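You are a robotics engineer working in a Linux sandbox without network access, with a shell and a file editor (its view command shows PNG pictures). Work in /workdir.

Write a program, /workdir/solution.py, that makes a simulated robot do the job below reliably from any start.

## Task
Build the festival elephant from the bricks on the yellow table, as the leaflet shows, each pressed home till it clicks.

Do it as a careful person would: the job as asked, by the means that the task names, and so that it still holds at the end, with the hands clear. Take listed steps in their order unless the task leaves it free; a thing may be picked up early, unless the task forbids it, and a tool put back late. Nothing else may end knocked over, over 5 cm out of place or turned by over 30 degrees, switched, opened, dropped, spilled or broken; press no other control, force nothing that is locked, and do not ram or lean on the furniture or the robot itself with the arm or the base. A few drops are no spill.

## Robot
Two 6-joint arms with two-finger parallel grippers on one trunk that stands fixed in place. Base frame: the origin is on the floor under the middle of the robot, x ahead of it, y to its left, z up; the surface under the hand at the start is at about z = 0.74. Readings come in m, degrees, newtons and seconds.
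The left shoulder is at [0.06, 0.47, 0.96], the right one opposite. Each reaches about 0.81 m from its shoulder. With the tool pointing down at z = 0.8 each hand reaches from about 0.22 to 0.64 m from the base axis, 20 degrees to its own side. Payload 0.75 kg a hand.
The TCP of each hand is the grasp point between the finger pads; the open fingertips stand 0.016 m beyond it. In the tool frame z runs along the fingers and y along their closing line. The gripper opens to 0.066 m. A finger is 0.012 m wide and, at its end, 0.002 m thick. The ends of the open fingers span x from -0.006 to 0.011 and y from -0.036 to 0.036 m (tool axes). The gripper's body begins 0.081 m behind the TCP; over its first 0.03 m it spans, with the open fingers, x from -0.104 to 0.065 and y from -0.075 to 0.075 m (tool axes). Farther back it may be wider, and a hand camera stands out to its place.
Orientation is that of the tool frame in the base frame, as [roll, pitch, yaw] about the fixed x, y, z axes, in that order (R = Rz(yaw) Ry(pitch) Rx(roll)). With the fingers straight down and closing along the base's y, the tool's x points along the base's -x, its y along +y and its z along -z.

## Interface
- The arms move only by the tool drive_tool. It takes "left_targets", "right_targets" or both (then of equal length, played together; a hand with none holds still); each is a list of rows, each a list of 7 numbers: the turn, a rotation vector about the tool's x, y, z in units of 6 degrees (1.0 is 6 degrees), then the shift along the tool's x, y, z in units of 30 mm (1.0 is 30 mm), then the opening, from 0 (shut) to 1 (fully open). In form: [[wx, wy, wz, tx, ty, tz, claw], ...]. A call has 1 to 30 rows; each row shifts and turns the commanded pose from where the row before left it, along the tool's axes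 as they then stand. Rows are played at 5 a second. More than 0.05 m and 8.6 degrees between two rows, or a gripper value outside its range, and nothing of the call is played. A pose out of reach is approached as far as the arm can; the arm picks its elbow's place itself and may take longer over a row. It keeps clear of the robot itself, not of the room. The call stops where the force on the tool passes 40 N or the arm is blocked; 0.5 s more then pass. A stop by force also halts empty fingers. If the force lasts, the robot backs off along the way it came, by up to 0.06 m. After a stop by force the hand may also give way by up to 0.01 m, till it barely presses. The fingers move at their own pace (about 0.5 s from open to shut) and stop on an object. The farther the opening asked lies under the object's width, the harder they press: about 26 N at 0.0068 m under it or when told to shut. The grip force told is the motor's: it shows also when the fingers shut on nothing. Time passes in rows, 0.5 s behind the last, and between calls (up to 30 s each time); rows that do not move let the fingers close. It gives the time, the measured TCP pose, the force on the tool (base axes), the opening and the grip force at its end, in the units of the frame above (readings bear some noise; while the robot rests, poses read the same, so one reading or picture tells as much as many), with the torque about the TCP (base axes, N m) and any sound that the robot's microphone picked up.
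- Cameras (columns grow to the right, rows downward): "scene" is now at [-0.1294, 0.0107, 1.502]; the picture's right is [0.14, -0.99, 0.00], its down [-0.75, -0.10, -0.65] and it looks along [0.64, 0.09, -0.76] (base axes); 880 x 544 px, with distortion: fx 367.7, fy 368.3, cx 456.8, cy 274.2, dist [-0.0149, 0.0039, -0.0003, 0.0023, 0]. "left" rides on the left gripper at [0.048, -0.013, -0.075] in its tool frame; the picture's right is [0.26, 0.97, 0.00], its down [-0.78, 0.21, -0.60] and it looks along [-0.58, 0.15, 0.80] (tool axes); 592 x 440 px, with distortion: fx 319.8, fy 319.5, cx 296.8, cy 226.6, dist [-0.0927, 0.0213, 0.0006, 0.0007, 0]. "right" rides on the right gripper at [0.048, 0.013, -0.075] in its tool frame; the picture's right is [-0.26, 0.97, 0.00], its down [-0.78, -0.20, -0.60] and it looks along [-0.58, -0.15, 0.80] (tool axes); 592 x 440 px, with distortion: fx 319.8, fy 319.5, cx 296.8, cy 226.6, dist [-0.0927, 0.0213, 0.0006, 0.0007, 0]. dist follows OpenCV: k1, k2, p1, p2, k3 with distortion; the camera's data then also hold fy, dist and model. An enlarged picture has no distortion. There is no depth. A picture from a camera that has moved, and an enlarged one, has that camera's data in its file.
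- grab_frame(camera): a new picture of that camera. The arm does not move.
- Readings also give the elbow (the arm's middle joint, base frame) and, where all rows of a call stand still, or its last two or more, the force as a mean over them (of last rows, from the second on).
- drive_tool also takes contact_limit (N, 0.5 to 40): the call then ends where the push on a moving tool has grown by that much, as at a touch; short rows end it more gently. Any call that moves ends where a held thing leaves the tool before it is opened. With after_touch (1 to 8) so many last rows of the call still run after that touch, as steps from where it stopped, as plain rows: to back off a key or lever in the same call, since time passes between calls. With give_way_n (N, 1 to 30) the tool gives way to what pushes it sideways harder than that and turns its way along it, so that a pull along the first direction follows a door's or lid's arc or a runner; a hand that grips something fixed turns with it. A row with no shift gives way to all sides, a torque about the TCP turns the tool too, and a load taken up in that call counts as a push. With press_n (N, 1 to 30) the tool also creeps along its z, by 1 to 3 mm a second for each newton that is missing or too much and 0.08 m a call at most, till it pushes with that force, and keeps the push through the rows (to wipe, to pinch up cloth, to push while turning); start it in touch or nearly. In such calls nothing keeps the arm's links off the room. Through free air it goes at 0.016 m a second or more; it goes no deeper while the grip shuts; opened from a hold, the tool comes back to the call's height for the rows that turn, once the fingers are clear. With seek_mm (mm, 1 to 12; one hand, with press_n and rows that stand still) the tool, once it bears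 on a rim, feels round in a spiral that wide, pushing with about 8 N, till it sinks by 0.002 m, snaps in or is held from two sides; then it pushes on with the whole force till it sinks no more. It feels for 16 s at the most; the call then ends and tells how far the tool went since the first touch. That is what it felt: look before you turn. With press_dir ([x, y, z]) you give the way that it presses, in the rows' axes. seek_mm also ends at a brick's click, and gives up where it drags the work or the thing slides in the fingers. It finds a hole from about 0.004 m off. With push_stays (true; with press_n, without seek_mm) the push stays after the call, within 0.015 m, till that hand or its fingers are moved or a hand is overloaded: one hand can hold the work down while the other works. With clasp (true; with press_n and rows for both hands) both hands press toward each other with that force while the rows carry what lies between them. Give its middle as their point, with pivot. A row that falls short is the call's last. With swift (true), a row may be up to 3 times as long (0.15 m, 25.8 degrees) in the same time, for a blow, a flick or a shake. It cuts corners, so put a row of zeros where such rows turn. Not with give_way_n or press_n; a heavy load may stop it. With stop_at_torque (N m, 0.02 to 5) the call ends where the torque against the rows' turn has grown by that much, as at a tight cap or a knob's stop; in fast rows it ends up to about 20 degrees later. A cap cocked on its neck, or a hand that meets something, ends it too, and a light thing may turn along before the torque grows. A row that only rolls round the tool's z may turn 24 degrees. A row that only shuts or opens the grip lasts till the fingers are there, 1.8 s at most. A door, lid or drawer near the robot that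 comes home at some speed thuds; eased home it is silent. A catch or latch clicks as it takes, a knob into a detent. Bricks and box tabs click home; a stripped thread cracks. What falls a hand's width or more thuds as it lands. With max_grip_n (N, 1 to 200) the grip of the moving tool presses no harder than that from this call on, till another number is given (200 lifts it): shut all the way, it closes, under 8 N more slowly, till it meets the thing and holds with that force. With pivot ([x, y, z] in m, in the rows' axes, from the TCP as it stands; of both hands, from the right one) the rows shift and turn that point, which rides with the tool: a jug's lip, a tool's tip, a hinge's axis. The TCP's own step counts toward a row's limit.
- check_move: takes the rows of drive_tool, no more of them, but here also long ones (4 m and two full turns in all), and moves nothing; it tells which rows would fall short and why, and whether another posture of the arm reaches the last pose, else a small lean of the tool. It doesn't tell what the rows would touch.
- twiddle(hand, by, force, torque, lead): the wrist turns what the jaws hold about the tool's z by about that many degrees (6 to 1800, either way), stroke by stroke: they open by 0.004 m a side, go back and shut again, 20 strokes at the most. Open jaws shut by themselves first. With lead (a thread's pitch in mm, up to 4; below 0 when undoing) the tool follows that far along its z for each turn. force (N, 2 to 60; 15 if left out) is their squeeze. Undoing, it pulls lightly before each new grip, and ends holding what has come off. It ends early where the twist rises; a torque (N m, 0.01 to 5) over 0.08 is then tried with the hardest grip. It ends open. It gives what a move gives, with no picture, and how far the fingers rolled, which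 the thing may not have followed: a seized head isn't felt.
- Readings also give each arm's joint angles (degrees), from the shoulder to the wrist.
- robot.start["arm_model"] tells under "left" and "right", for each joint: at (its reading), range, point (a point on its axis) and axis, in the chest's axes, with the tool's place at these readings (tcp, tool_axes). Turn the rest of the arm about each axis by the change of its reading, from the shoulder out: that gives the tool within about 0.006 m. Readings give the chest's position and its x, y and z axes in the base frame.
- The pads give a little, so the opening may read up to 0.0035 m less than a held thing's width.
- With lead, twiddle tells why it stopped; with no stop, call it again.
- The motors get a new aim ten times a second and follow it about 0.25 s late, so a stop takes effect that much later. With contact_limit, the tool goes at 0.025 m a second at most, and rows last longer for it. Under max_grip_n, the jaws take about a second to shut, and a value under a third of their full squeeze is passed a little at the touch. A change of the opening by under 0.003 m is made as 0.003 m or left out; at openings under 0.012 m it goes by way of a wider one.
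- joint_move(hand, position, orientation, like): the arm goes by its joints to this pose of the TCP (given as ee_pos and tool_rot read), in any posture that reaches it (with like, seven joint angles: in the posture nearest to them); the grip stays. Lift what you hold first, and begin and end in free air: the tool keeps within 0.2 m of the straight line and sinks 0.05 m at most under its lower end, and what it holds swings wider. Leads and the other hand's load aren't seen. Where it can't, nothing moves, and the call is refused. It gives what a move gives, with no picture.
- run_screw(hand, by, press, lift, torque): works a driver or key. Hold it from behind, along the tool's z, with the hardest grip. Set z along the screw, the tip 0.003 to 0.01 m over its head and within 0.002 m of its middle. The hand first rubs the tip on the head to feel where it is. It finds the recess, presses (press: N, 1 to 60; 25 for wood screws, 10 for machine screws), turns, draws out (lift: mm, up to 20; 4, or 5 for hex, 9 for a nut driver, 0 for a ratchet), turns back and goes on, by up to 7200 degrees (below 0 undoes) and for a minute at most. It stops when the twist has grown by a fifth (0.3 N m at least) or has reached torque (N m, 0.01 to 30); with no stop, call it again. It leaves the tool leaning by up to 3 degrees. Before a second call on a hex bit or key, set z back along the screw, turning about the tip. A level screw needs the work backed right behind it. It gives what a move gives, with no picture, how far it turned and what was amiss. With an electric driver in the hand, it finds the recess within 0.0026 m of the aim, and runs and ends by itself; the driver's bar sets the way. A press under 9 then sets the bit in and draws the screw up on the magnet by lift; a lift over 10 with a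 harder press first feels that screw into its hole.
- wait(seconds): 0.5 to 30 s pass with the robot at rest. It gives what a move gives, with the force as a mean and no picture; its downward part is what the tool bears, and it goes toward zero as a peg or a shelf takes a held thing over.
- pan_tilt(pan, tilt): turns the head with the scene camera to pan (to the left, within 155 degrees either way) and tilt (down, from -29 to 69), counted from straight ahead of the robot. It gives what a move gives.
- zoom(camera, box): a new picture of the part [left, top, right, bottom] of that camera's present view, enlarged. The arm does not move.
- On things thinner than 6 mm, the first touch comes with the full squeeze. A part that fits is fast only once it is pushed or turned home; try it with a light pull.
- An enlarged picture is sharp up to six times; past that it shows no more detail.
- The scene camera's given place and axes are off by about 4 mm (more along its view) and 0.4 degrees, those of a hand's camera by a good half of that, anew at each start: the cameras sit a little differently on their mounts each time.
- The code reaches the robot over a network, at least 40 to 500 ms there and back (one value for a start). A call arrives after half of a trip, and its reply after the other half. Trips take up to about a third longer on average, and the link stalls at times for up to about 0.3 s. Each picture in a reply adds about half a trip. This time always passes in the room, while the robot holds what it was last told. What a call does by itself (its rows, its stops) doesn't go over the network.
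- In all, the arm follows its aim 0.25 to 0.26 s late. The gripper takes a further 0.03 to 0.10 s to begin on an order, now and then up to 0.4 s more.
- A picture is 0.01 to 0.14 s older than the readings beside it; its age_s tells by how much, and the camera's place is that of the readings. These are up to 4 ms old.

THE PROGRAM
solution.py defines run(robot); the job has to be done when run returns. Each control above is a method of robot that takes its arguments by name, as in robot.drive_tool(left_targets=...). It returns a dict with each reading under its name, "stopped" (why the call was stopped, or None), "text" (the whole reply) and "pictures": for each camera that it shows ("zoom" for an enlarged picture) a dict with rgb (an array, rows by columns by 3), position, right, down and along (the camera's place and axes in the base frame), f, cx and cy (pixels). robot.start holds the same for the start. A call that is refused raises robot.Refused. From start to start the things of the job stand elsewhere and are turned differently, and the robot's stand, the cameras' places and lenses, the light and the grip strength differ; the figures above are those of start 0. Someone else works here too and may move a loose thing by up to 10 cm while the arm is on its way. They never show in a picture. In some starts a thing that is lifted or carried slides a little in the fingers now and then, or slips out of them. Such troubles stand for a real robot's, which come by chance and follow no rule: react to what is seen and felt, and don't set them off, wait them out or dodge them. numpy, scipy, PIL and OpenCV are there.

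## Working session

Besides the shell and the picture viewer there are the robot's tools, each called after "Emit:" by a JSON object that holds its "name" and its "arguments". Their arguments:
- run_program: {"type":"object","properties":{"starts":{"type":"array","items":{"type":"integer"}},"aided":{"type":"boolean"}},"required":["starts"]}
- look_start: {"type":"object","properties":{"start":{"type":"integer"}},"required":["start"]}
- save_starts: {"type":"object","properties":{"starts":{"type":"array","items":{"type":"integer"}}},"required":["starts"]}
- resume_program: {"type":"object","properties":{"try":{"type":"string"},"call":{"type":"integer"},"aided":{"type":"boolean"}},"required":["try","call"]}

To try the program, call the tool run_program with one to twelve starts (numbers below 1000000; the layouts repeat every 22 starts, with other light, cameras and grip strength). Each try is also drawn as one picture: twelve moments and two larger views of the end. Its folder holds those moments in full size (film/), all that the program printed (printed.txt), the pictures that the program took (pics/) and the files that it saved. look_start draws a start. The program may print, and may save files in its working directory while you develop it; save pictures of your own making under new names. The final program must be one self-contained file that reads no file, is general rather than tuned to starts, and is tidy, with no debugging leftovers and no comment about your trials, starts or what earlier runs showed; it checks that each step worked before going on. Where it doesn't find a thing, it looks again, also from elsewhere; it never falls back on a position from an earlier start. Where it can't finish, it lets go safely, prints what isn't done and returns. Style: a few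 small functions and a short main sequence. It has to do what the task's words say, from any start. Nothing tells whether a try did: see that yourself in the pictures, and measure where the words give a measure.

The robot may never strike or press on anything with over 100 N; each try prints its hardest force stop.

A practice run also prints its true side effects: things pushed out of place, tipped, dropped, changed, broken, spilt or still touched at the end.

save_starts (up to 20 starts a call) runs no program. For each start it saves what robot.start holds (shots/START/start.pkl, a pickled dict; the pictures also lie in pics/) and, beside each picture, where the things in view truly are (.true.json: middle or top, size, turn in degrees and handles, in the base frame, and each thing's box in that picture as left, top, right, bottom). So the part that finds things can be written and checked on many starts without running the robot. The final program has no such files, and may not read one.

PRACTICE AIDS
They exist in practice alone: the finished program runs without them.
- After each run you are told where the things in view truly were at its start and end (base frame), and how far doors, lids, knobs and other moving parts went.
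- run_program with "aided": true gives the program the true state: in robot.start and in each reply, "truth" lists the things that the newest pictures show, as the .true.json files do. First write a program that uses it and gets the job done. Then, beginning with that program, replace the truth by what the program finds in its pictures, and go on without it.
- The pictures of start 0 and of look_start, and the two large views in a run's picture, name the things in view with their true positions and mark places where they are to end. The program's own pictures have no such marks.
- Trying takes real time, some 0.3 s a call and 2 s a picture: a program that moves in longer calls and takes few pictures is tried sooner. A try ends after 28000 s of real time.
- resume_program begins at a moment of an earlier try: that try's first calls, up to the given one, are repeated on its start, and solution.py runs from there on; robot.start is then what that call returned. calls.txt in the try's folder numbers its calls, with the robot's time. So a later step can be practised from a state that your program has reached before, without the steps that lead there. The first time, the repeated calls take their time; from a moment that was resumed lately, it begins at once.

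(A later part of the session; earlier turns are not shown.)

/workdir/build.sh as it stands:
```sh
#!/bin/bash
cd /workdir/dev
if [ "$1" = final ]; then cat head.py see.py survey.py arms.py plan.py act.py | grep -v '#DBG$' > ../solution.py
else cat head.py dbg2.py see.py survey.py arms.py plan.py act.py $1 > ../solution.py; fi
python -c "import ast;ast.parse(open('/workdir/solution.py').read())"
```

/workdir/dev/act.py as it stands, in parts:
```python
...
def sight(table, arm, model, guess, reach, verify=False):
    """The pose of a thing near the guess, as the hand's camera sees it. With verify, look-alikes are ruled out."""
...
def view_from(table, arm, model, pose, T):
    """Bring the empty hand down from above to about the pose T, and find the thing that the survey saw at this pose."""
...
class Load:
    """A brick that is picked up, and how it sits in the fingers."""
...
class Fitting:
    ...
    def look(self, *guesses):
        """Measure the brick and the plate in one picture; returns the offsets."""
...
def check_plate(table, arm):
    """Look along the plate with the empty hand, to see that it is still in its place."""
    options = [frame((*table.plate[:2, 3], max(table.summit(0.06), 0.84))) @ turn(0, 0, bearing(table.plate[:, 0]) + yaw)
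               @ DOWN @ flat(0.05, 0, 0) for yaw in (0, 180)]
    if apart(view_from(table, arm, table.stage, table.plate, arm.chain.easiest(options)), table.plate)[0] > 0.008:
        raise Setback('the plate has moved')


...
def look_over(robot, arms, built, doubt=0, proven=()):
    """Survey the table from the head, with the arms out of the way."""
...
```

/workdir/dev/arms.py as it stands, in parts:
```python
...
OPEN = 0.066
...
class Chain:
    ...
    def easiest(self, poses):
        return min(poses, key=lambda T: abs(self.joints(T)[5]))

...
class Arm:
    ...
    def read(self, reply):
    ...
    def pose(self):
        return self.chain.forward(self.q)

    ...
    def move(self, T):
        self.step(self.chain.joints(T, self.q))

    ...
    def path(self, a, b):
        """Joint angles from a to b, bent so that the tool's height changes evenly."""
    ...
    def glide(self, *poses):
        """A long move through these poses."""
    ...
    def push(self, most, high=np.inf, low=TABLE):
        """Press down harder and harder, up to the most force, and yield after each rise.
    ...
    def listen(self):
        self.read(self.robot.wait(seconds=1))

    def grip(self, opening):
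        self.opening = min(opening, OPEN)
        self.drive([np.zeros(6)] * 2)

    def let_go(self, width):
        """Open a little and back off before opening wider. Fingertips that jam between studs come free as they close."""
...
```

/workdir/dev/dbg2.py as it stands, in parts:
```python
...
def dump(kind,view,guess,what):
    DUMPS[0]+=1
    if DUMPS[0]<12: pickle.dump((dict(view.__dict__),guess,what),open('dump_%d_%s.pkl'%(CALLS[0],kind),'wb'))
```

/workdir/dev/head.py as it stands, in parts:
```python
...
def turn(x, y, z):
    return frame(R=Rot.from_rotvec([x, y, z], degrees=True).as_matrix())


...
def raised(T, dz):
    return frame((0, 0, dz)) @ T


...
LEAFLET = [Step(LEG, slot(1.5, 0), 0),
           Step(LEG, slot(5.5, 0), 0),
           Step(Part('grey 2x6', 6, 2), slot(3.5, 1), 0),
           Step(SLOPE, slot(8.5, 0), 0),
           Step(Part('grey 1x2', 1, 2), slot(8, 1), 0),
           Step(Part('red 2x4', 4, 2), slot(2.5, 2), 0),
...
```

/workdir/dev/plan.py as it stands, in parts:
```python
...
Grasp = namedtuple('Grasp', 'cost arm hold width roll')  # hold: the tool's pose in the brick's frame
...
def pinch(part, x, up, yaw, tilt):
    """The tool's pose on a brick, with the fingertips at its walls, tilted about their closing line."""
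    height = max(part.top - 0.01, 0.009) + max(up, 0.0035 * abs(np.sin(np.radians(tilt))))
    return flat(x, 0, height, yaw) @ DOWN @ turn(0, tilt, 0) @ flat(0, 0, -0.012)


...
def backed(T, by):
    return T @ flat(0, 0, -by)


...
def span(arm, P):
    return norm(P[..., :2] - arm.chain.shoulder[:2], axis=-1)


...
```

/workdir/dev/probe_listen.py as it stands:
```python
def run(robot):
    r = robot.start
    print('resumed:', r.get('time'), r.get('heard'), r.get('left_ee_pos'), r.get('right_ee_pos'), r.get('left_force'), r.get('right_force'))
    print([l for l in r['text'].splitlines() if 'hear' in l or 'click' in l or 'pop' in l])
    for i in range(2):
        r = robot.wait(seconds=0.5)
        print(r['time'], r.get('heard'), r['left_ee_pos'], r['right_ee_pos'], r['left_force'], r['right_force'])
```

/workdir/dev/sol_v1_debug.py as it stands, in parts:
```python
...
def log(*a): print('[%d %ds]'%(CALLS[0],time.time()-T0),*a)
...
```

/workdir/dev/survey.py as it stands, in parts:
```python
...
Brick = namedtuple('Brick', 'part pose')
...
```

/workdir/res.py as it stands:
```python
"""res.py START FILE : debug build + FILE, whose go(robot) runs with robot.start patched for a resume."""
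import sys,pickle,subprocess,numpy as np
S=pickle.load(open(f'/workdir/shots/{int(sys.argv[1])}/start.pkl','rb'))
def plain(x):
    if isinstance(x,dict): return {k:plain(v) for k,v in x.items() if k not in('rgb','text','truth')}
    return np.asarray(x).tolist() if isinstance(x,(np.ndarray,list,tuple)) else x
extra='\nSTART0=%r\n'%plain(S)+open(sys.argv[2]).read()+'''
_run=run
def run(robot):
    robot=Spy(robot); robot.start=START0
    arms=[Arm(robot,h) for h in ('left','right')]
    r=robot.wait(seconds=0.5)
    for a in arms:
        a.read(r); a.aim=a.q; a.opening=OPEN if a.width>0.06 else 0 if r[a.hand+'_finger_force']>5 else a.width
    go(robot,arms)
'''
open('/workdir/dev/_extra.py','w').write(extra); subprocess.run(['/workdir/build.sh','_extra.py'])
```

```bash
cd /workdir && cat runs/076_start2202/log.txt | cut -c1-160; ls runs/076_start2202/pics | grep png | tr '\n' ' '; ls runs/077_start3320/pics | grep png | tr '\n' ' '; cat mont.py; grep -v press runs/077_start3320/log.txt | cut -c1-160
```

```text
[10 7s] SURVEY 11 plate q 0.82 [ 0.435 -0.25 ] 0 [] unknown []
[12 10s] sight green plate 0.81 (9.8 -6.9 2.4 | -3.2 -3.5 0.2)
[12 10s]   bias [ 0.8  0.1  0.4  4.6  1.3 -1.1] [ 14.5 -15.7  -0.4]
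[14 13s] sight green plate 0.79 (-3.8 3.0 1.1 | -0.1 -0.1 -0.1)
[16 15s] sight green plate 0.81 (-0.4 -0.2 -0.0 | 0.0 0.0 0.0)
[21 18s] press 7 [ 0.6 -0.9  4.8] 98.9
[22 20s] press 13 [ 0.   0.4 12.4] 98.7
[23 22s] press 19 [ 1.6  1.9 18.1] 98.6
[24 23s] press 25 [-0.3  1.7 27.4] 98.4
[25 24s] press 31 [ 1.   1.2 32.9] 98.2
[26 25s] press 37 [ 1.6  2.4 32.7] 98.2
[31 31s] sight green plate 0.8 (-3.3 5.2 0.7 | -0.2 0.1 0.1)
[33 34s] sight green plate 0.81 (-0.2 -0.1 -0.3 | 0.1 0.0 0.0)
[38 37s] press 7 [-1.1 -0.4  6.5] 98.9
[39 38s] press 13 [-0.5 -0.2 11.4] 98.8
[40 40s] press 19 [ 0.  -1.1 21.2] 98.7
[41 41s] press 25 [ 0.5  0.  23.9] 98.6
[42 42s] press 31 [ 0.6 -0.6 29.4] 98.5
[43 43s] press 37 [ 0.7  1.  39.8] 98.4
[48 49s] sight green plate 0.79 (1.6 -0.5 0.8 | 0.0 -0.1 0.0)
[50 51s] sight green plate 0.8 (-0.3 0.0 0.0 | 0.0 0.1 -0.0)
[55 55s] press 7 [0.3 0.6 0.1] 119.2
[56 55s] press 13 [ 1.  -0.6  8. ] 118.1
[57 56s] press 19 [ 0.9  0.4 16.9] 117.9
[58 58s] press 25 [ 1.9  0.6 20.8] 117.7
[59 59s] press 31 [ 2.3  0.5 23.6] 117.7
[60 60s] press 37 [ 3.3  2.6 30.7] 117.5
[61 61s] press 43 [ 3.2  1.8 34.9] 117.6
924_zoom.png 926_scene.png 927_zoom.png 928_zoom.png 929_zoom.png 930_zoom.png 931_zoom.png 932_zoom.png 933_zoom.png 934_zoom.png 936_right.png 938_right.png 940_right.png 944_right.png 955_right.png 957_right.png 961_right.png 972_right.png 974_right.png 979_right.png 875_zoom.png 877_scene.png 878_zoom.png 879_zoom.png 880_zoom.png 881_zoom.png 882_zoom.png 883_zoom.png 884_zoom.png 885_zoom.png 887_left.png 889_left.png 891_left.png 895_left.png 904_left.png 906_left.png 910_left.png 919_left.png 921_left.png 926_left.png import sys
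from PIL import Image
def mont(files,out,cols=2,scale=1.0):
    ims=[Image.open(f).convert('RGB') for f in files]
    W=max(i.size[0] for i in ims); H=max(i.size[1] for i in ims)
    rows=(len(ims)+cols-1)//cols
    m=Image.new('RGB',(W*cols,H*rows))
    for k,im in enumerate(ims): m.paste(im,((k%cols)*W,(k//cols)*H))
    if scale!=1: m=m.resize((int(m.size[0]*scale),int(m.size[1]*scale)),Image.LANCZOS)
    m.save(out)
if __name__=='__main__':
    mont(sys.argv[3:], 'pics/m1.png', int(sys.argv[1]), float(sys.argv[2]))
[10 682s] SURVEY 11 plate q 0.82 [0.409 0.191] 0 [] unknown []
[12 685s] sight green plate 0.8 (1.8 6.2 -3.8 | 0.4 -0.6 2.0)
[12 685s]   bias [ 0.9  0.3 -0.1  0.8 -0.1 -1.4] [4.9 4.1 5.9]
[14 688s] sight green plate 0.8 (-0.2 -0.7 -0.4 | -0.1 0.0 0.0)
[16 690s] sight green plate 0.82 (-0.2 -0.2 -0.2 | -0.0 0.0 0.1)
[29 707s] sight green plate 0.77 (0.9 -0.6 -0.0 | -0.1 -0.3 0.1)
[31 709s] sight green plate 0.77 (0.0 0.0 -0.3 | -0.1 0.0 0.0)
[44 725s] sight green plate 0.8 (-0.0 0.4 0.1 | 0.1 -0.0 -0.0)
[46 728s] sight green plate 0.8 (0.3 -0.1 0.1 | -0.0 0.0 0.0)
```

```bash
cd /workdir && python mont.py 3 1 runs/076_start2202/pics/{944,961,979}_right.png runs/077_start3320/pics/{895,910,926}_left.png
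```

```text
(no output)
```

View /workdir/pics/m1.png

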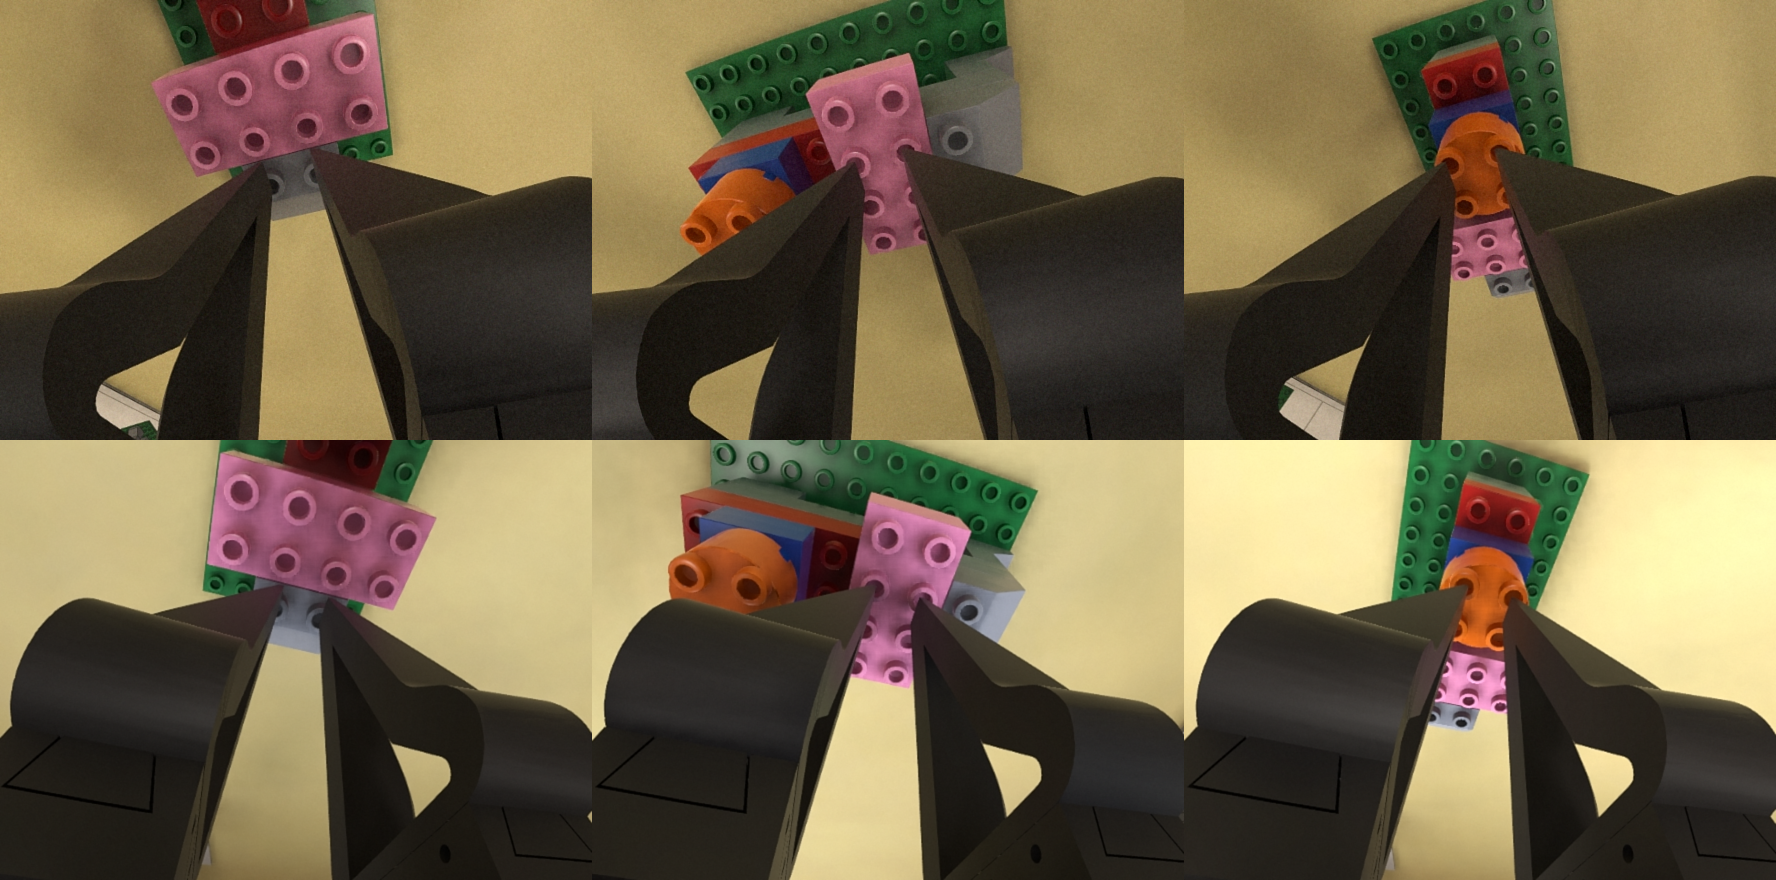

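```bash
cd /workdir && cp dev/probe_listen.py solution.py
```

```text
(no output)
```

Emit:
{"name": "resume_program", "arguments": {"try": "069_start2202", "call": 754}}

```text
start 2202: the program ran to its end; ended at 706 s after 2 calls; force stops 0; side effects: none; picture: runs/078_start2202/film.png
truly, at the start (base frame, m): green base plate middle [0.439, -0.247, 0.745], turned -105.0 degrees; grey two-by-two brick middle [0.599, 0.141, 0.752], turned 63.0 degrees; grey two-by-two brick middle [0.577, -0.164, 0.752], turned -54.0 degrees; grey two-by-six brick middle [0.474, 0.311, 0.752], turned 111.0 degrees; grey two-by-two sloped brick middle [0.569, 0.246, 0.752], turned -70.0 degrees; grey one-by-two brick middle [0.359, 0.421, 0.752], turned -140.0 degrees; red two-by-four brick middle [0.497, -0.056, 0.752], turned -106.0 degrees; grey two-by-four brick middle [0.474, 0.073, 0.752], turned -173.0 degrees; pink two-by-four brick middle [0.347, 0.184, 0.752], turned -22.0 degrees; grey two-by-two sloped brick middle [0.389, 0.022, 0.752], turned -11.0 degrees; blue two-by-two brick middle [0.624, 0.255, 0.752], turned 79.0 degrees; orange round brick middle [0.548, 0.055, 0.752], turned -28.0 degrees
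truly, at the end (base frame, m): green base plate middle [0.435, -0.248, 0.745], turned -106.0 degrees; grey two-by-two brick middle [0.439, -0.232, 0.758], turned 74.0 degrees; grey two-by-two brick middle [0.422, -0.294, 0.758], turned -16.0 degrees; grey two-by-six brick middle [0.43, -0.263, 0.777], turned 74.0 degrees; grey two-by-two sloped brick middle [0.447, -0.202, 0.816], turned 74.0 degrees; grey one-by-two brick middle [0.45, -0.194, 0.777], turned 164.0 degrees; red two-by-four brick middle [0.426, -0.278, 0.796], turned -106.0 degrees; grey two-by-four brick middle [0.443, -0.217, 0.797], turned 74.0 degrees; pink two-by-four brick middle [0.439, -0.232, 0.816], turned 164.0 degrees; grey two-by-two sloped brick middle [0.452, -0.186, 0.758], turned 74.0 degrees; blue two-by-two brick middle [0.426, -0.279, 0.816], turned 74.0 degrees; orange round brick middle [0.548, 0.055, 0.752], turned -28.0 degrees
resumed: 703.3 None [0.2991, 0.4743, 1.0397] [0.4267, -0.2755, 0.8456] [1.8, 0.1, 0.1] [0.1, 0.1, -0.8]
[]
704.4 None [0.2991, 0.4743, 1.0397] [0.4267, -0.2755, 0.8457] [1.7, -0.5, 0.9] [-0.1, 0.6, -2.4]
705.5 None [0.2991, 0.4743, 1.0397] [0.4267, -0.2755, 0.8457] [2.5, 0.1, 1.0] [-0.6, 1.0, -1.3]
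```

Emit:
{"name": "resume_program", "arguments": {"try": "069_start3320", "call": 403}}

```text
start 3320: the program ran to its end; ended at 469 s after 2 calls; force stops 0; side effects: elephant is still touched; picture: runs/079_start3320/film.png
truly, at the start (base frame, m): green base plate middle [0.473, 0.049, 0.745], turned -176.0 degrees; grey two-by-two brick middle [0.54, 0.295, 0.752], turned 50.0 degrees; grey two-by-two brick middle [0.467, -0.061, 0.752], turned 8.0 degrees; grey two-by-six brick middle [0.606, -0.092, 0.752], turned -160.0 degrees; grey two-by-two sloped brick middle [0.242, 0.166, 0.752], turned 18.0 degrees; grey one-by-two brick middle [0.62, 0.034, 0.752], turned -110.0 degrees; red two-by-four brick middle [0.588, -0.242, 0.752], turned -46.0 degrees; grey two-by-four brick middle [0.451, -0.371, 0.752], turned -104.0 degrees; pink two-by-four brick middle [0.342, -0.004, 0.752], turned 92.0 degrees; grey two-by-two sloped brick middle [0.508, 0.191, 0.752], turned -45.0 degrees; blue two-by-two brick middle [0.439, 0.273, 0.752], turned -158.0 degrees; orange round brick middle [0.268, -0.092, 0.752], turned 52.0 degrees
truly, at the end (base frame, m): green base plate middle [0.411, 0.195, 0.745], turned -175.0 degrees; grey two-by-two brick middle [0.363, 0.191, 0.758], turned 95.0 degrees; grey two-by-six brick middle [0.395, 0.194, 0.777], turned 5.0 degrees; grey two-by-two sloped brick middle [0.475, 0.2, 0.758], turned 5.0 degrees; grey one-by-two brick middle [0.465, 0.199, 0.781], turned -86.0 degrees; red two-by-four brick middle [0.588, -0.242, 0.752], turned -46.0 degrees; grey two-by-four brick middle [0.451, -0.371, 0.752], turned -104.0 degrees; pink two-by-four brick middle [0.342, -0.004, 0.752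], turned 92.0 degrees; grey two-by-two sloped brick middle [0.597, 0.172, 0.752], turned -48.0 degrees; blue two-by-two brick middle [0.44, 0.343, 0.752], turned -109.0 degrees; orange round brick middle [0.268, -0.092, 0.752], turned 52.0 degrees; elephant leaflet middle [0.849, -0.001, 0.873], turned -78.0 degrees
resumed: 466.2 None [0.4646, 0.1976, 0.7898] [0.3015, -0.4714, 1.044] [0.7, -0.3, 29.8] [1.4, -1.0, 0.3]
[]
467.4 None [0.4646, 0.1976, 0.7897] [0.3015, -0.4714, 1.044] [0.0, -1.0, 28.4] [2.7, -0.7, 0.8]
468.7 None [0.4646, 0.1976, 0.7897] [0.3015, -0.4714, 1.044] [1.2, 0.0, 29.3] [2.0, 0.7, 0.2]
```

```bash
cd /workdir && cp keep/solution_final_a.py solution.py; sed -n 815,868p runs/069_start2202/calls.txt | awk '{printf "%s:%s:%s ", $1,$2,substr($4,1,4)}'
```

```text
815:759.5:driv 816:761.4:join 817:761.5:grab 818:761.7:zoom 819:761.9:zoom 820:762.0:zoom 821:762.2:zoom 822:762.4:zoom 823:762.5:zoom 824:762.7:zoom 825:762.9:zoom 826:765.7:join 827:765.8:grab 828:768.5:join 829:769.9:driv 830:770.0:grab 831:771.4:driv 832:771.5:grab 833:772.6:join 834:772.7:grab 835:773.8:join 836:773.9:grab 837:774.9:join 838:775.0:grab 839:776.4:driv 840:780.4:driv 841:780.5:grab 842:782.7:join 843:782.8:grab 844:784.1:join 845:784.9:join 846:785.0:grab 847:786.2:join 848:787.1:join 849:788.7:wait 850:788.8:grab 851:789.9:join 852:790.8:join 853:791.8:driv 854:792.6:join 855:793.8:driv 856:794.8:driv 857:796.0:driv 858:797.0:driv 859:798.5:join 860:798.6:grab 861:798.8:zoom 862:799.0:zoom 863:799.2:zoom 864:799.4:zoom 865:799.5:zoom 866:799.7:zoom 867:799.9:zoom 868:800.0:zoom 
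```

```bash
cd /workdir && grep -B12 -A22 THUMB runs/068_start2204/log.txt | cut -c1-130 | head -50; cat > dev/r17.py <<'EOF'
N = 10
def go(robot, arms):
    table = look_over(robot, arms, N, 2)
    step = LEAFLET[N - 1]
    arm = min(arms, key=lambda a: span(a, table.plate[:3, 3]))
    with suppress(Setback):
        check_plate(table, arm)
    holds = [step.slot @ pinch(step.part, 0, 0, yaw, 0) for yaw in (0, 180)]
    hold = inv(table.plate) @ arm.chain.easiest([table.plate @ H for H in holds])
    plate = view_from(table, arm, table.stage, table.plate, raised(table.plate @ hold, 0.07))
    arm.grip(0.048)
    arm.move(raised(plate @ hold, 0.035))
    plate = sight(table, arm, table.stage, plate, 0.02)
    arm.move(raised(plate @ hold, 0.012))
    arm.move(raised(plate @ hold, -0.003))
    arm.grip(0)
    arm.look()
    print('gripped', arm.width, arm.force)
    arm.move(raised(arm.pose, 0.02))
    arm.glide(raised(arm.pose, 0.1))
    arm.look()
    print('lifted', arm.width, arm.force)
    arm.glide(arm.pose @ turn(45, 0, 0))
    arm.listen()
    arm.look()
    print([l for l in open('log.txt') if 'HEARD' in l])
EOF
python res.py 2202 dev/r17.py
```

```text
[37 68s]   q 0.80 0.88 (-1.1 -0.4 6.0 | 0.0 0.1 0.0) H (0.5 -0.8 1.5 | -0.0 -0.2 0.2) F [0.1 0.4 0.7]
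[40 71s]   q 0.78 0.88 (-0.8 -0.2 6.3 | -0.2 -0.0 -0.1) H (0.5 -0.8 1.5 | -0.0 -0.2 0.2) F [0.4 0.  1.2]
[43 74s]   q 0.80 0.88 (-0.2 0.4 7.3 | 0.3 -0.0 -0.1) H (0.5 -0.8 1.5 | -0.0 -0.2 0.2) F [-0.4  0.5  0.7]
[44 75s] lowered
[45 76s] press 7 [-2.   3.3 12.1] 5.4
[47 79s]   q 0.79 0.89 (-0.5 0.6 3.9 | 0.0 -0.1 -0.2) H (0.5 -0.8 1.5 | -0.0 -0.2 0.2) F [-0.8  2.1 12.2]
[48 80s] press 13 [-0.4  0.9 19.1] 5.3
[50 83s]   q 0.78 0.87 (-0.1 -0.1 0.5 | -0.7 0.5 -0.1) H (0.3 -0.8 2.0 | -0.8 0.3 -0.0) F [-0.7  1.  19.2]
[51 84s] press 19 [ 2.4 -0.3 17.5] 1.2
[52 85s] press 25 [ 1.8 -1.5 19.5] 1.2
[53 86s] press 31 [ 4.1 -3.9 24.4] 1.0
[54 87s] press 37 [ 4.6 -3.3 31. ] 0.8
[60 91s] THUMB grey 2x2
[61 92s] seat 0.87 (-0.2 0.0 0.6 | -0.5 0.2 -0.1)
[65 95s] press 7 [ 0.4  1.1 11.5] 48.6
[66 96s] press 13 [-0.2  0.6 21.2] 48.3
[67 97s] press 19 [-0.5  1.  24.7] 48.3
[68 98s] press 25 [ 0.8 -0.1 31.3] 48.2
[72 102s] seat 0.86 (-0.2 0.1 0.7 | -0.4 0.1 -0.1)
[76 105s] press 7 [ 0.2  0.3 13.7] 48.8
[77 105s] press 13 [ 0.5 -0.4 16.8] 48.8
[78 106s] press 19 [ 1.4 -0.7 26.9] 48.7
[79 107s] press 25 [ 2.2 -1.3 29.9] 48.6
[80 108s] press 31 [ 1.2 -1.6 29. ] 48.6
[84 111s] seat 0.86 (-0.3 0.1 0.7 | -0.2 0.4 -0.1)
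[95 139s] SURVEY 1 plate q 0.91 [0.391 0.274] 9 [] unknown []
[95 141s] TUG grey 2x2 [ 0.654 -0.059] right t-50 yaw -150 True [-0.004 -0.07 ]
[98 148s] sight grey 2x2 0.7 (-11.3 6.3 -7.3 | -0.4 -0.5 3.5)
[98 149s] !! a thing seems to have moved 
[114 168s] SURVEY 1 plate q 0.92 [0.391 0.274] 9 [] unknown []
[114 169s] TUG grey 2x2 [ 0.654 -0.059] right t-50 yaw -150 True [-0.004 -0.07 ]
[117 175s] sight grey 2x2 0.7 (-11.8 6.1 -7.3 | -0.2 -0.3 3.6)
[117 175s]   bias [-1.9 -0.6  0.3 -0.   0.1  1.7] [-3.9 14.1  2. ]
[120 178s] set (1.6 0.5 4.0 | 0.0 -0.4 0.0) [-4.7 -2.7  5.7]
[121 179s] shut 0.0311
```

Emit:
{"name": "resume_program", "arguments": {"try": "069_start2202", "call": 757}}

```text
start 2202: the program ran to its end; ended at 731 s after 29 calls; force stops 0; side effects: elephant is still touched; picture: runs/080_start2202/film.png
truly, at the start (base frame, m): green base plate middle [0.439, -0.247, 0.745], turned -105.0 degrees; grey two-by-two brick middle [0.599, 0.141, 0.752], turned 63.0 degrees; grey two-by-two brick middle [0.577, -0.164, 0.752], turned -54.0 degrees; grey two-by-six brick middle [0.474, 0.311, 0.752], turned 111.0 degrees; grey two-by-two sloped brick middle [0.569, 0.246, 0.752], turned -70.0 degrees; grey one-by-two brick middle [0.359, 0.421, 0.752], turned -140.0 degrees; red two-by-four brick middle [0.497, -0.056, 0.752], turned -106.0 degrees; grey two-by-four brick middle [0.474, 0.073, 0.752], turned -173.0 degrees; pink two-by-four brick middle [0.347, 0.184, 0.752], turned -22.0 degrees; grey two-by-two sloped brick middle [0.389, 0.022, 0.752], turned -11.0 degrees; blue two-by-two brick middle [0.624, 0.255, 0.752], turned 79.0 degrees; orange round brick middle [0.548, 0.055, 0.752], turned -28.0 degrees
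truly, at the end (base frame, m): green base plate middle [0.492, -0.265, 0.895], turned -106.0 degrees; grey two-by-two brick middle [0.47, -0.308, 0.904], turned -16.0 degrees; grey two-by-six brick middle [0.466, -0.274, 0.918], turned 74.0 degrees; grey two-by-two sloped brick middle [0.457, -0.205, 0.945], turned 74.0 degrees; red two-by-four brick middle [0.448, -0.285, 0.931], turned -106.0 degrees; grey two-by-four brick middle [0.466, -0.224, 0.931], turned 73.0 degrees; pink two-by-four brick middle [0.448, -0.235, 0.945], turned 164.0 degrees; blue two-by-two brick middle [0.435, -0.282, 0.945], turned 74.0 degrees; orange round brick middle [0.548, 0.055, 0.752], turned -28.0 degrees
gripped 0.0304 [ 0.3  0.  10.2]
lifted 0.0304 [ 0.9  0.1 -3.5]
[]
```

Emit:
{"name": "resume_program", "arguments": {"try": "069_start2202", "call": 786}}

```text
start 2202: the program ran to its end; ended at 756 s after 29 calls; force stops 0; side effects: elephant is still touched; picture: runs/081_start2202/film.png
truly, at the start (base frame, m): green base plate middle [0.439, -0.247, 0.745], turned -105.0 degrees; grey two-by-two brick middle [0.599, 0.141, 0.752], turned 63.0 degrees; grey two-by-two brick middle [0.577, -0.164, 0.752], turned -54.0 degrees; grey two-by-six brick middle [0.474, 0.311, 0.752], turned 111.0 degrees; grey two-by-two sloped brick middle [0.569, 0.246, 0.752], turned -70.0 degrees; grey one-by-two brick middle [0.359, 0.421, 0.752], turned -140.0 degrees; red two-by-four brick middle [0.497, -0.056, 0.752], turned -106.0 degrees; grey two-by-four brick middle [0.474, 0.073, 0.752], turned -173.0 degrees; pink two-by-four brick middle [0.347, 0.184, 0.752], turned -22.0 degrees; grey two-by-two sloped brick middle [0.389, 0.022, 0.752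], turned -11.0 degrees; blue two-by-two brick middle [0.624, 0.255, 0.752], turned 79.0 degrees; orange round brick middle [0.548, 0.055, 0.752], turned -28.0 degrees
truly, at the end (base frame, m): green base plate middle [0.494, -0.264, 0.892], turned -107.0 degrees; grey two-by-two brick middle [0.471, -0.307, 0.901], turned -17.0 degrees; grey two-by-six brick middle [0.467, -0.273, 0.915], turned 74.0 degrees; grey two-by-two sloped brick middle [0.459, -0.204, 0.941], turned 74.0 degrees; red two-by-four brick middle [0.449, -0.284, 0.928], turned -107.0 degrees; grey two-by-four brick middle [0.468, -0.223, 0.928], turned 73.0 degrees; pink two-by-four brick middle [0.45, -0.234, 0.941], turned 163.0 degrees; blue two-by-two brick middle [0.436, -0.28, 0.941], turned 73.0 degrees; orange round brick middle [0.548, 0.055, 0.752], turned -28.0 degrees
gripped 0.0304 [1.2 0.2 5.7]
lifted 0.0304 [ 0.7  0.6 -2.5]
[]
```

```bash
cd /workdir && cp keep/solution_final_a.py solution.py
```

```text
(no output)
```

Emit:
{"name": "save_starts", "arguments": {"starts": [456]}}

```text
shots/456: start.pkl, pics/000_scene.true.json, pics/000_right.true.json, pics/000_left.true.json
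```

```bash
cd /workdir && sed -n 766,780p runs/057_start456/calls.txt | tr '\n' ';'; sed 's/^N = 10/N = 8/' dev/r17.py > dev/r18.py && python res.py 456 dev/r18.py
```

```text
766 695.9 s wait;767 696.0 s grab_frame;768 697.2 s joint_move;769 698.1 s joint_move;770 699.1 s drive_tool;771 700.0 s joint_move;772 701.1 s drive_tool;773 702.3 s drive_tool;774 702.5 s grab_frame;775 704.2 s drive_tool;776 705.1 s joint_move;777 706.0 s joint_move;778 706.9 s joint_move;779 707.8 s joint_move;780 708.7 s joint_move;
```

Emit:
{"name": "resume_program", "arguments": {"try": "057_start456", "call": 773}}

```text
start 456: the program crashed; ended at 718 s after 17 calls; force stops 0; side effects: none; picture: runs/083_start456/film.png
truly, at the start (base frame, m): green base plate middle [0.307, -0.08, 0.745], turned -82.0 degrees; grey two-by-two brick middle [0.545, 0.442, 0.752], turned 137.0 degrees; grey two-by-two brick middle [0.301, 0.236, 0.752], turned 114.0 degrees; grey two-by-six brick middle [0.453, 0.18, 0.752], turned -63.0 degrees; grey two-by-two sloped brick middle [0.348, 0.451, 0.752], turned -5.0 degrees; grey one-by-two brick middle [0.498, 0.561, 0.752], turned 22.0 degrees; red two-by-four brick middle [0.683, 0.179, 0.752], turned -55.0 degrees; grey two-by-four brick middle [0.467, 0.286, 0.752], turned -31.0 degrees; pink two-by-four brick middle [0.542, -0.077, 0.752], turned -49.0 degrees; grey two-by-two sloped brick middle [0.671, 0.316, 0.752], turned 154.0 degrees; blue two-by-two brick middle [0.602, 0.291, 0.752], turned -96.0 degrees; orange round brick middle [0.527, 0.135, 0.752], turned -15.0 degrees
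truly, at the end (base frame, m): green base plate middle [0.391, -0.202, 0.745], turned -84.0 degrees; grey two-by-two brick middle [0.389, -0.186, 0.758], turned -174.0 degrees; grey two-by-two brick middle [0.396, -0.25, 0.758], turned -174.0 degrees; grey two-by-six brick middle [0.393, -0.218, 0.777], turned -84.0 degrees; grey two-by-two sloped brick middle [0.384, -0.139, 0.758], turned 96.0 degrees; grey one-by-two brick middle [0.385, -0.146, 0.777], turned 6.0 degrees; red two-by-four brick middle [0.395, -0.234, 0.797], turned 96.0 degrees; grey two-by-four brick middle [0.388, -0.17, 0.797], turned -84.0 degrees; pink two-by-four brick middle [0.389, -0.186, 0.816], turned 6.0 degrees; grey two-by-two sloped brick middle [0.671, 0.316, 0.752], turned 154.0 degrees; blue two-by-two brick middle [0.602, 0.291, 0.752], turned -96.0 degrees; orange round brick middle [0.527, 0.135, 0.752], turned -15.0 degrees
Traceback (most recent call last):
  File "solution.py", line 1710, in run
    go(robot,arms)
    ~~^^^^^^^^^^^^
  File "solution.py", line 1685, in go
    plate = view_from(table, arm, table.stage, table.plate, raised(table.plate @ hold, 0.07))
  File "solution.py", line 1246, in view_from
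    seen = sight(table, arm, model, pose, 0.035, verify=not table.over_plate(pose[:3, 3]))
  File "solution.py", line 1236, in sight
    raise Setback(f'the {part.name} is not where it was seen')
<run_path>.Setback: the green plate is not where it was seen
```

```bash
cd /workdir && cp keep/solution_final_a.py solution.py
```

```text
(no output)
```

```bash
cd /workdir && for x in 057_start458:725 068_start2207:532 068_start20:495 053_start449:301 051_start290:329 053_start445:750; do echo $x $(sed -n ${x#*:}p runs/${x%:*}/calls.txt); done; cat runs/083_start456/log.txt; cat > dev/r18.py <<'EOF'
N = 8
def go(robot, arms):
    table = look_over(robot, arms, N, 2)
    step = LEAFLET[N - 1]
    arm = min(arms, key=lambda a: span(a, table.plate[:3, 3]))
    with suppress(Setback):
        check_plate(table, arm)
    B = table.plate @ step.slot
    hold = inv(B) @ arm.chain.easiest([B @ pinch(step.part, 0, 0, yaw, 0) for yaw in (0, 180)])
    Load(table, Brick(step.part, B), Grasp(0, arm, hold, 0.0316, np.eye(4)))
    print('gripped', arm.width, arm.force)
    arm.move(raised(arm.pose, 0.02))
    arm.glide(raised(arm.pose, 0.1))
    arm.look()
    print('lifted', arm.width, arm.force)
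    arm.glide(arm.pose @ turn(45, 0, 0))
    arm.listen()
    arm.look()
    print([l for l in open('log.txt') if 'HEARD' in l])
EOF
python res.py 456 dev/r18.py
```

```text
057_start458:725 725 916.6 s drive_tool
068_start2207:532 532 562.4 s drive_tool
068_start20:495 495 468.8 s wait
053_start449:301 301 387.3 s drive_tool
051_start290:329 329 338.4 s drive_tool
053_start445:750 750 838.1 s joint_move
[13 606s] SURVEY 8 plate q 0.80 [ 0.388 -0.197] 3 [] unknown []
[15 611s] sight green plate 0.52 (0.8 5.1 -0.7 | 5.0 0.8 -2.3)
[17 619s] sight green plate 0.39 (-4.5 5.0 -1.0 | 5.3 1.1 -0.9)
```

Emit:
{"name": "resume_program", "arguments": {"try": "057_start456", "call": 773}}

```text
start 456: the program ran to its end; ended at 729 s after 28 calls; force stops 0; side effects: elephant is still touched; picture: runs/084_start456/film.png
truly, at the start (base frame, m): green base plate middle [0.307, -0.08, 0.745], turned -82.0 degrees; grey two-by-two brick middle [0.545, 0.442, 0.752], turned 137.0 degrees; grey two-by-two brick middle [0.301, 0.236, 0.752], turned 114.0 degrees; grey two-by-six brick middle [0.453, 0.18, 0.752], turned -63.0 degrees; grey two-by-two sloped brick middle [0.348, 0.451, 0.752], turned -5.0 degrees; grey one-by-two brick middle [0.498, 0.561, 0.752], turned 22.0 degrees; red two-by-four brick middle [0.683, 0.179, 0.752], turned -55.0 degrees; grey two-by-four brick middle [0.467, 0.286, 0.752], turned -31.0 degrees; pink two-by-four brick middle [0.542, -0.077, 0.752], turned -49.0 degrees; grey two-by-two sloped brick middle [0.671, 0.316, 0.752], turned 154.0 degrees; blue two-by-two brick middle [0.602, 0.291, 0.752], turned -96.0 degrees; orange round brick middle [0.527, 0.135, 0.752], turned -15.0 degrees
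truly, at the end (base frame, m): green base plate middle [0.395, -0.253, 0.899], turned -85.0 degrees; grey two-by-two brick middle [0.393, -0.232, 0.897], turned -174.0 degrees; grey two-by-two brick middle [0.398, -0.278, 0.942], turned -174.0 degrees; grey two-by-six brick middle [0.394, -0.242, 0.933], turned -85.0 degrees; grey two-by-two sloped brick middle [0.39, -0.198, 0.863], turned 95.0 degrees; grey one-by-two brick middle [0.389, -0.191, 0.882], turned 6.0 degrees; red two-by-four brick middle [0.394, -0.24, 0.958], turned 95.0 degrees; grey two-by-four brick middle [0.39, -0.194, 0.913], turned -85.0 degrees; pink two-by-four brick middle [0.389, -0.192, 0.938], turned 5.0 degrees; grey two-by-two sloped brick middle [0.671, 0.316, 0.752], turned 154.0 degrees; blue two-by-two brick middle [0.602, 0.291, 0.752], turned -96.0 degrees; orange round brick middle [0.527, 0.135, 0.752], turned -15.0 degrees
gripped 0.0307 [-0.9 -1.   2.3]
lifted 0.0307 [ 0.6  0.2 -2.2]
[]
```

```bash
cd /workdir && cp keep/solution_final_a.py solution.py
```

```text
(no output)
```

```bash
cd /workdir && cat > dev/r19.py <<'EOF'
def go(robot, arms):
    arm = min(arms, key=lambda a: a.pose[2, 3])
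    T0 = arm.pose
    arm.let_go(0.0316)
    arm.glide(backed(arm.pose, 0.035))
    arm.grip(OPEN)
    robot.wait(seconds=5)
    log('thumb')
    for k in range(2):
        arm.grip(0.014)
        arm.move(raised(T0, 0.03))
        arm.move(raised(T0, 0.012))
        with suppress(Setback):
            list(arm.push(35, -1))
        arm.move(raised(T0, 0.045))
        arm.grip(OPEN)
    print(open('log.txt').read())
EOF
python res.py 2202 dev/r19.py
```

```text
(no output)
```

Emit:
{"name": "resume_program", "arguments": {"try": "069_start2202", "call": 752}}

```text
start 2202: the program ran to its end; ended at 736 s after 31 calls; force stops 1, the hardest at 44 N; side effects: none; picture: runs/085_start2202/film.png
truly, at the start (base frame, m): green base plate middle [0.439, -0.247, 0.745], turned -105.0 degrees; grey two-by-two brick middle [0.599, 0.141, 0.752], turned 63.0 degrees; grey two-by-two brick middle [0.577, -0.164, 0.752], turned -54.0 degrees; grey two-by-six brick middle [0.474, 0.311, 0.752], turned 111.0 degrees; grey two-by-two sloped brick middle [0.569, 0.246, 0.752], turned -70.0 degrees; grey one-by-two brick middle [0.359, 0.421, 0.752], turned -140.0 degrees; red two-by-four brick middle [0.497, -0.056, 0.752], turned -106.0 degrees; grey two-by-four brick middle [0.474, 0.073, 0.752], turned -173.0 degrees; pink two-by-four brick middle [0.347, 0.184, 0.752], turned -22.0 degrees; grey two-by-two sloped brick middle [0.389, 0.022, 0.752], turned -11.0 degrees; blue two-by-two brick middle [0.624, 0.255, 0.752], turned 79.0 degrees; orange round brick middle [0.548, 0.055, 0.752], turned -28.0 degrees
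truly, at the end (base frame, m): green base plate middle [0.434, -0.248, 0.745], turned -106.0 degrees; grey two-by-two brick middle [0.439, -0.232, 0.758], turned 74.0 degrees; grey two-by-two brick middle [0.421, -0.294, 0.758], turned -16.0 degrees; grey two-by-six brick middle [0.43, -0.263, 0.777], turned 74.0 degrees; grey two-by-two sloped brick middle [0.447, -0.202, 0.816], turned 74.0 degrees; grey one-by-two brick middle [0.45, -0.194, 0.777], turned 164.0 degrees; red two-by-four brick middle [0.425, -0.278, 0.796], turned -106.0 degrees; grey two-by-four brick middle [0.443, -0.217, 0.797], turned 74.0 degrees; pink two-by-four brick middle [0.438, -0.232, 0.816], turned 164.0 degrees; grey two-by-two sloped brick middle [0.452, -0.186, 0.758], turned 74.0 degrees; blue two-by-two brick middle [0.425, -0.279, 0.816], turned 74.0 degrees; orange round brick middle [0.548, 0.055, 0.752], turned -28.0 degrees
[1 8s] HEARD pop
[7 15s] thumb
[11 18s] press 7 [ 1.9 -0.9  7. ] 103.2
[12 20s] press 13 [ 1.1  1.1 13.3] 103.1
[13 22s] press 19 [ 0.1  0.2 19. ] 103.0
[14 23s] press 25 [ 0.3  1.2 26. ] 102.9
[15 25s] press 31 [ 1.2  1.9 28.2] 102.8
[16 27s] press 37 [ 3.7  1.4 36.7] 102.7
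[23 33s] press 7 [0.9 2.  9.2] 103.1
[24 34s] press 13 [ 2.6  1.4 15.6] 103.0
[25 36s] press 19 [ 4.3  1.6 17.6] 103.0
[26 38s] press 25 [ 5.1  0.9 20.9] 102.9
[27 39s] press 31 [ 6.5  2.3 31.9] 102.7
[28 41s] press 37 [ 8.   3.4 33.9] 102.7
```

```bash
cd /workdir && cp dev/probe_listen.py solution.py
```

```text
(no output)
```

Emit:
{"name": "resume_program", "arguments": {"try": "069_start3320", "call": 414}}

```text
start 3320: the program ran to its end; ended at 479 s after 2 calls; force stops 0; side effects: elephant is still touched; picture: runs/086_start3320/film.png
truly, at the start (base frame, m): green base plate middle [0.473, 0.049, 0.745], turned -176.0 degrees; grey two-by-two brick middle [0.54, 0.295, 0.752], turned 50.0 degrees; grey two-by-two brick middle [0.467, -0.061, 0.752], turned 8.0 degrees; grey two-by-six brick middle [0.606, -0.092, 0.752], turned -160.0 degrees; grey two-by-two sloped brick middle [0.242, 0.166, 0.752], turned 18.0 degrees; grey one-by-two brick middle [0.62, 0.034, 0.752], turned -110.0 degrees; red two-by-four brick middle [0.588, -0.242, 0.752], turned -46.0 degrees; grey two-by-four brick middle [0.451, -0.371, 0.752], turned -104.0 degrees; pink two-by-four brick middle [0.342, -0.004, 0.752], turned 92.0 degrees; grey two-by-two sloped brick middle [0.508, 0.191, 0.752], turned -45.0 degrees; blue two-by-two brick middle [0.439, 0.273, 0.752], turned -158.0 degrees; orange round brick middle [0.268, -0.092, 0.752], turned 52.0 degrees
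truly, at the end (base frame, m): green base plate middle [0.41, 0.195, 0.745], turned -176.0 degrees; grey two-by-two brick middle [0.362, 0.192, 0.758], turned 94.0 degrees; grey two-by-two brick middle [0.426, 0.196, 0.758], turned 94.0 degrees; grey two-by-six brick middle [0.394, 0.194, 0.777], turned 4.0 degrees; grey two-by-two sloped brick middle [0.474, 0.2, 0.758], turned 4.0 degrees; grey one-by-two brick middle [0.466, 0.2, 0.777], turned -86.0 degrees; red two-by-four brick middle [0.588, -0.242, 0.752], turned -46.0 degrees; grey two-by-four brick middle [0.451, -0.371, 0.752], turned -104.0 degrees; pink two-by-four brick middle [0.342, -0.004, 0.752], turned 92.0 degrees; grey two-by-two sloped brick middle [0.597, 0.172, 0.752], turned -48.0 degrees; blue two-by-two brick middle [0.44, 0.343, 0.752], turned -109.0 degrees; orange round brick middle [0.268, -0.092, 0.752], turned 52.0 degrees; elephant leaflet middle [0.849, -0.001, 0.873], turned -78.0 degrees
resumed: 476.0 click [0.4654, 0.1983, 0.7861] [0.3016, -0.4714, 1.0441] [1.1, -0.2, 16.4] [1.8, 0.3, 0.5]
['heard: click']
477.2 None [0.4654, 0.1983, 0.7861] [0.3016, -0.4714, 1.0441] [1.6, -0.4, 15.9] [1.7, -0.5, 1.4]
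478.5 None [0.4654, 0.1983, 0.7861] [0.3016, -0.4714, 1.0441] [0.9, -0.5, 15.8] [2.0, -0.7, 1.0]
```

Emit:
{"name": "resume_program", "arguments": {"try": "069_start3320", "call": 416}}

```text
start 3320: the program ran to its end; ended at 481 s after 2 calls; force stops 0; side effects: none; picture: runs/087_start3320/film.png
truly, at the start (base frame, m): green base plate middle [0.473, 0.049, 0.745], turned -176.0 degrees; grey two-by-two brick middle [0.54, 0.295, 0.752], turned 50.0 degrees; grey two-by-two brick middle [0.467, -0.061, 0.752], turned 8.0 degrees; grey two-by-six brick middle [0.606, -0.092, 0.752], turned -160.0 degrees; grey two-by-two sloped brick middle [0.242, 0.166, 0.752], turned 18.0 degrees; grey one-by-two brick middle [0.62, 0.034, 0.752], turned -110.0 degrees; red two-by-four brick middle [0.588, -0.242, 0.752], turned -46.0 degrees; grey two-by-four brick middle [0.451, -0.371, 0.752], turned -104.0 degrees; pink two-by-four brick middle [0.342, -0.004, 0.752], turned 92.0 degrees; grey two-by-two sloped brick middle [0.508, 0.191, 0.752], turned -45.0 degrees; blue two-by-two brick middle [0.439, 0.273, 0.752], turned -158.0 degrees; orange round brick middle [0.268, -0.092, 0.752], turned 52.0 degrees
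truly, at the end (base frame, m): green base plate middle [0.411, 0.195, 0.745], turned -176.0 degrees; grey two-by-two brick middle [0.363, 0.191, 0.758], turned 94.0 degrees; grey two-by-six brick middle [0.395, 0.194, 0.777], turned 4.0 degrees; grey two-by-two sloped brick middle [0.474, 0.2, 0.758], turned 4.0 degrees; grey one-by-two brick middle [0.466, 0.2, 0.777], turned -86.0 degrees; red two-by-four brick middle [0.588, -0.242, 0.752], turned -46.0 degrees; grey two-by-four brick middle [0.451, -0.371, 0.752], turned -104.0 degrees; pink two-by-four brick middle [0.342, -0.004, 0.752], turned 92.0 degrees; grey two-by-two sloped brick middle [0.597, 0.172, 0.752], turned -48.0 degrees; blue two-by-two brick middle [0.44, 0.343, 0.752], turned -109.0 degrees; orange round brick middle [0.268, -0.092, 0.752], turned 52.0 degrees; elephant leaflet middle [0.849, -0.001, 0.873], turned -78.0 degrees
resumed: 478.8 pop, click [0.4657, 0.1976, 0.7865] [0.3015, -0.4714, 1.044] [-0.9, 0.9, 0.4] [1.4, -1.0, 0.3]
['heard: pop, click']
480.1 None [0.4657, 0.1976, 0.7865] [0.3015, -0.4714, 1.044] [-1.5, 0.2, -0.9] [2.7, -0.7, 0.8]
481.3 None [0.4657, 0.1976, 0.7865] [0.3015, -0.4714, 1.044] [-0.3, 1.1, -0.1] [2.0, 0.7, 0.2]
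```

```bash
cd /workdir && cp keep/solution_final_a.py solution.py
```

```text
(no output)
```

```bash
cd /workdir && python - <<'EOF'
import glob,collections,os
C=collections.Counter()
for f in sorted(glob.glob('runs/0[4-6]*_start*/log.txt')):
    d=os.path.dirname(f)
    if not os.path.exists(d+'/printed.txt') or 'The elephant is built' not in open(d+'/printed.txt').read(): continue
    L=open(f).read()
    if 'SURVEY 0' not in L: continue
    H=' '.join(l for l in L.splitlines() if 'HEARD' in l)
    n=H.count('click')-H.count('pop'); C[n]+=1
    if n!=11: print(d,H.count('click'),H.count('pop'),L.count('THUMB'))
print(C)
EOF
sed -n 640,716p runs/069_start2202/calls.txt | awk '{printf "%s:%s:%s ", $1,$2,substr($4,1,4)}'
```

```text
runs/068_start2204 10 0 1
Counter({11: 50, 10: 1})
640:594.3:zoom 641:594.5:zoom 642:594.7:zoom 643:594.8:zoom 644:595.0:zoom 645:597.9:join 646:598.0:grab 647:601.8:join 648:603.2:driv 649:603.3:grab 650:604.7:driv 651:604.9:grab 652:606.0:join 653:606.1:grab 654:608.5:driv 655:615.2:driv 656:616.4:driv 657:616.5:grab 658:618.1:join 659:618.3:grab 660:619.4:join 661:620.2:join 662:620.3:grab 663:621.7:join 664:622.6:join 665:622.8:grab 666:624.2:join 667:625.0:join 668:625.8:join 669:626.6:join 670:627.5:join 671:628.3:join 672:629.3:driv 673:630.2:join 674:631.4:driv 675:632.4:driv 676:633.6:driv 677:634.8:driv 678:636.5:join 679:636.6:grab 680:637.0:zoom 681:637.1:zoom 682:637.3:zoom 683:637.5:zoom 684:637.7:zoom 685:637.9:zoom 686:638.0:zoom 687:638.2:zoom 688:641.5:join 689:642.9:driv 690:643.0:grab 691:644.4:driv 692:644.5:grab 693:645.6:join 694:645.7:grab 695:647.1:driv 696:651.8:driv 697:652.1:grab 698:653.0:join 699:653.8:join 700:654.8:driv 701:655.7:join 702:656.9:driv 703:658.0:driv 704:659.2:driv 705:661.0:driv 706:663.0:join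 707:663.1:grab 708:663.3:zoom 709:663.4:zoom 710:663.6:zoom 711:663.8:zoom 712:664.0:zoom 713:664.1:zoom 714:664.3:zoom 715:664.5:zoom 716:667.3:join 
```

```bash
cd /workdir && cat > solution.py <<'EOF'
import numpy as np, pickle
def run(robot):
    out = []
    def shots():
        a = robot.grab_frame(camera='right'); print(a.get('time'), a.get('heard'))
        b = robot.zoom(camera='scene', box=[520, 235, 640, 309]); print(b.get('time'), b.get('heard'))
        out.append((a['pictures']['right']['rgb'], b['pictures']['zoom']['rgb']))
        print([(t['name'], t['centre'], t['tilt'], t['foot_top_z']) for t in a['truth']])
    shots()
    r = robot.wait(seconds=2); print(r['time'], r.get('heard'))
    shots()
    r = robot.wait(seconds=20); print(r['time'], r.get('heard'))
    shots()
    pickle.dump(out, open('pairs.pkl', 'wb'))
EOF
```

```text
(no output)
```

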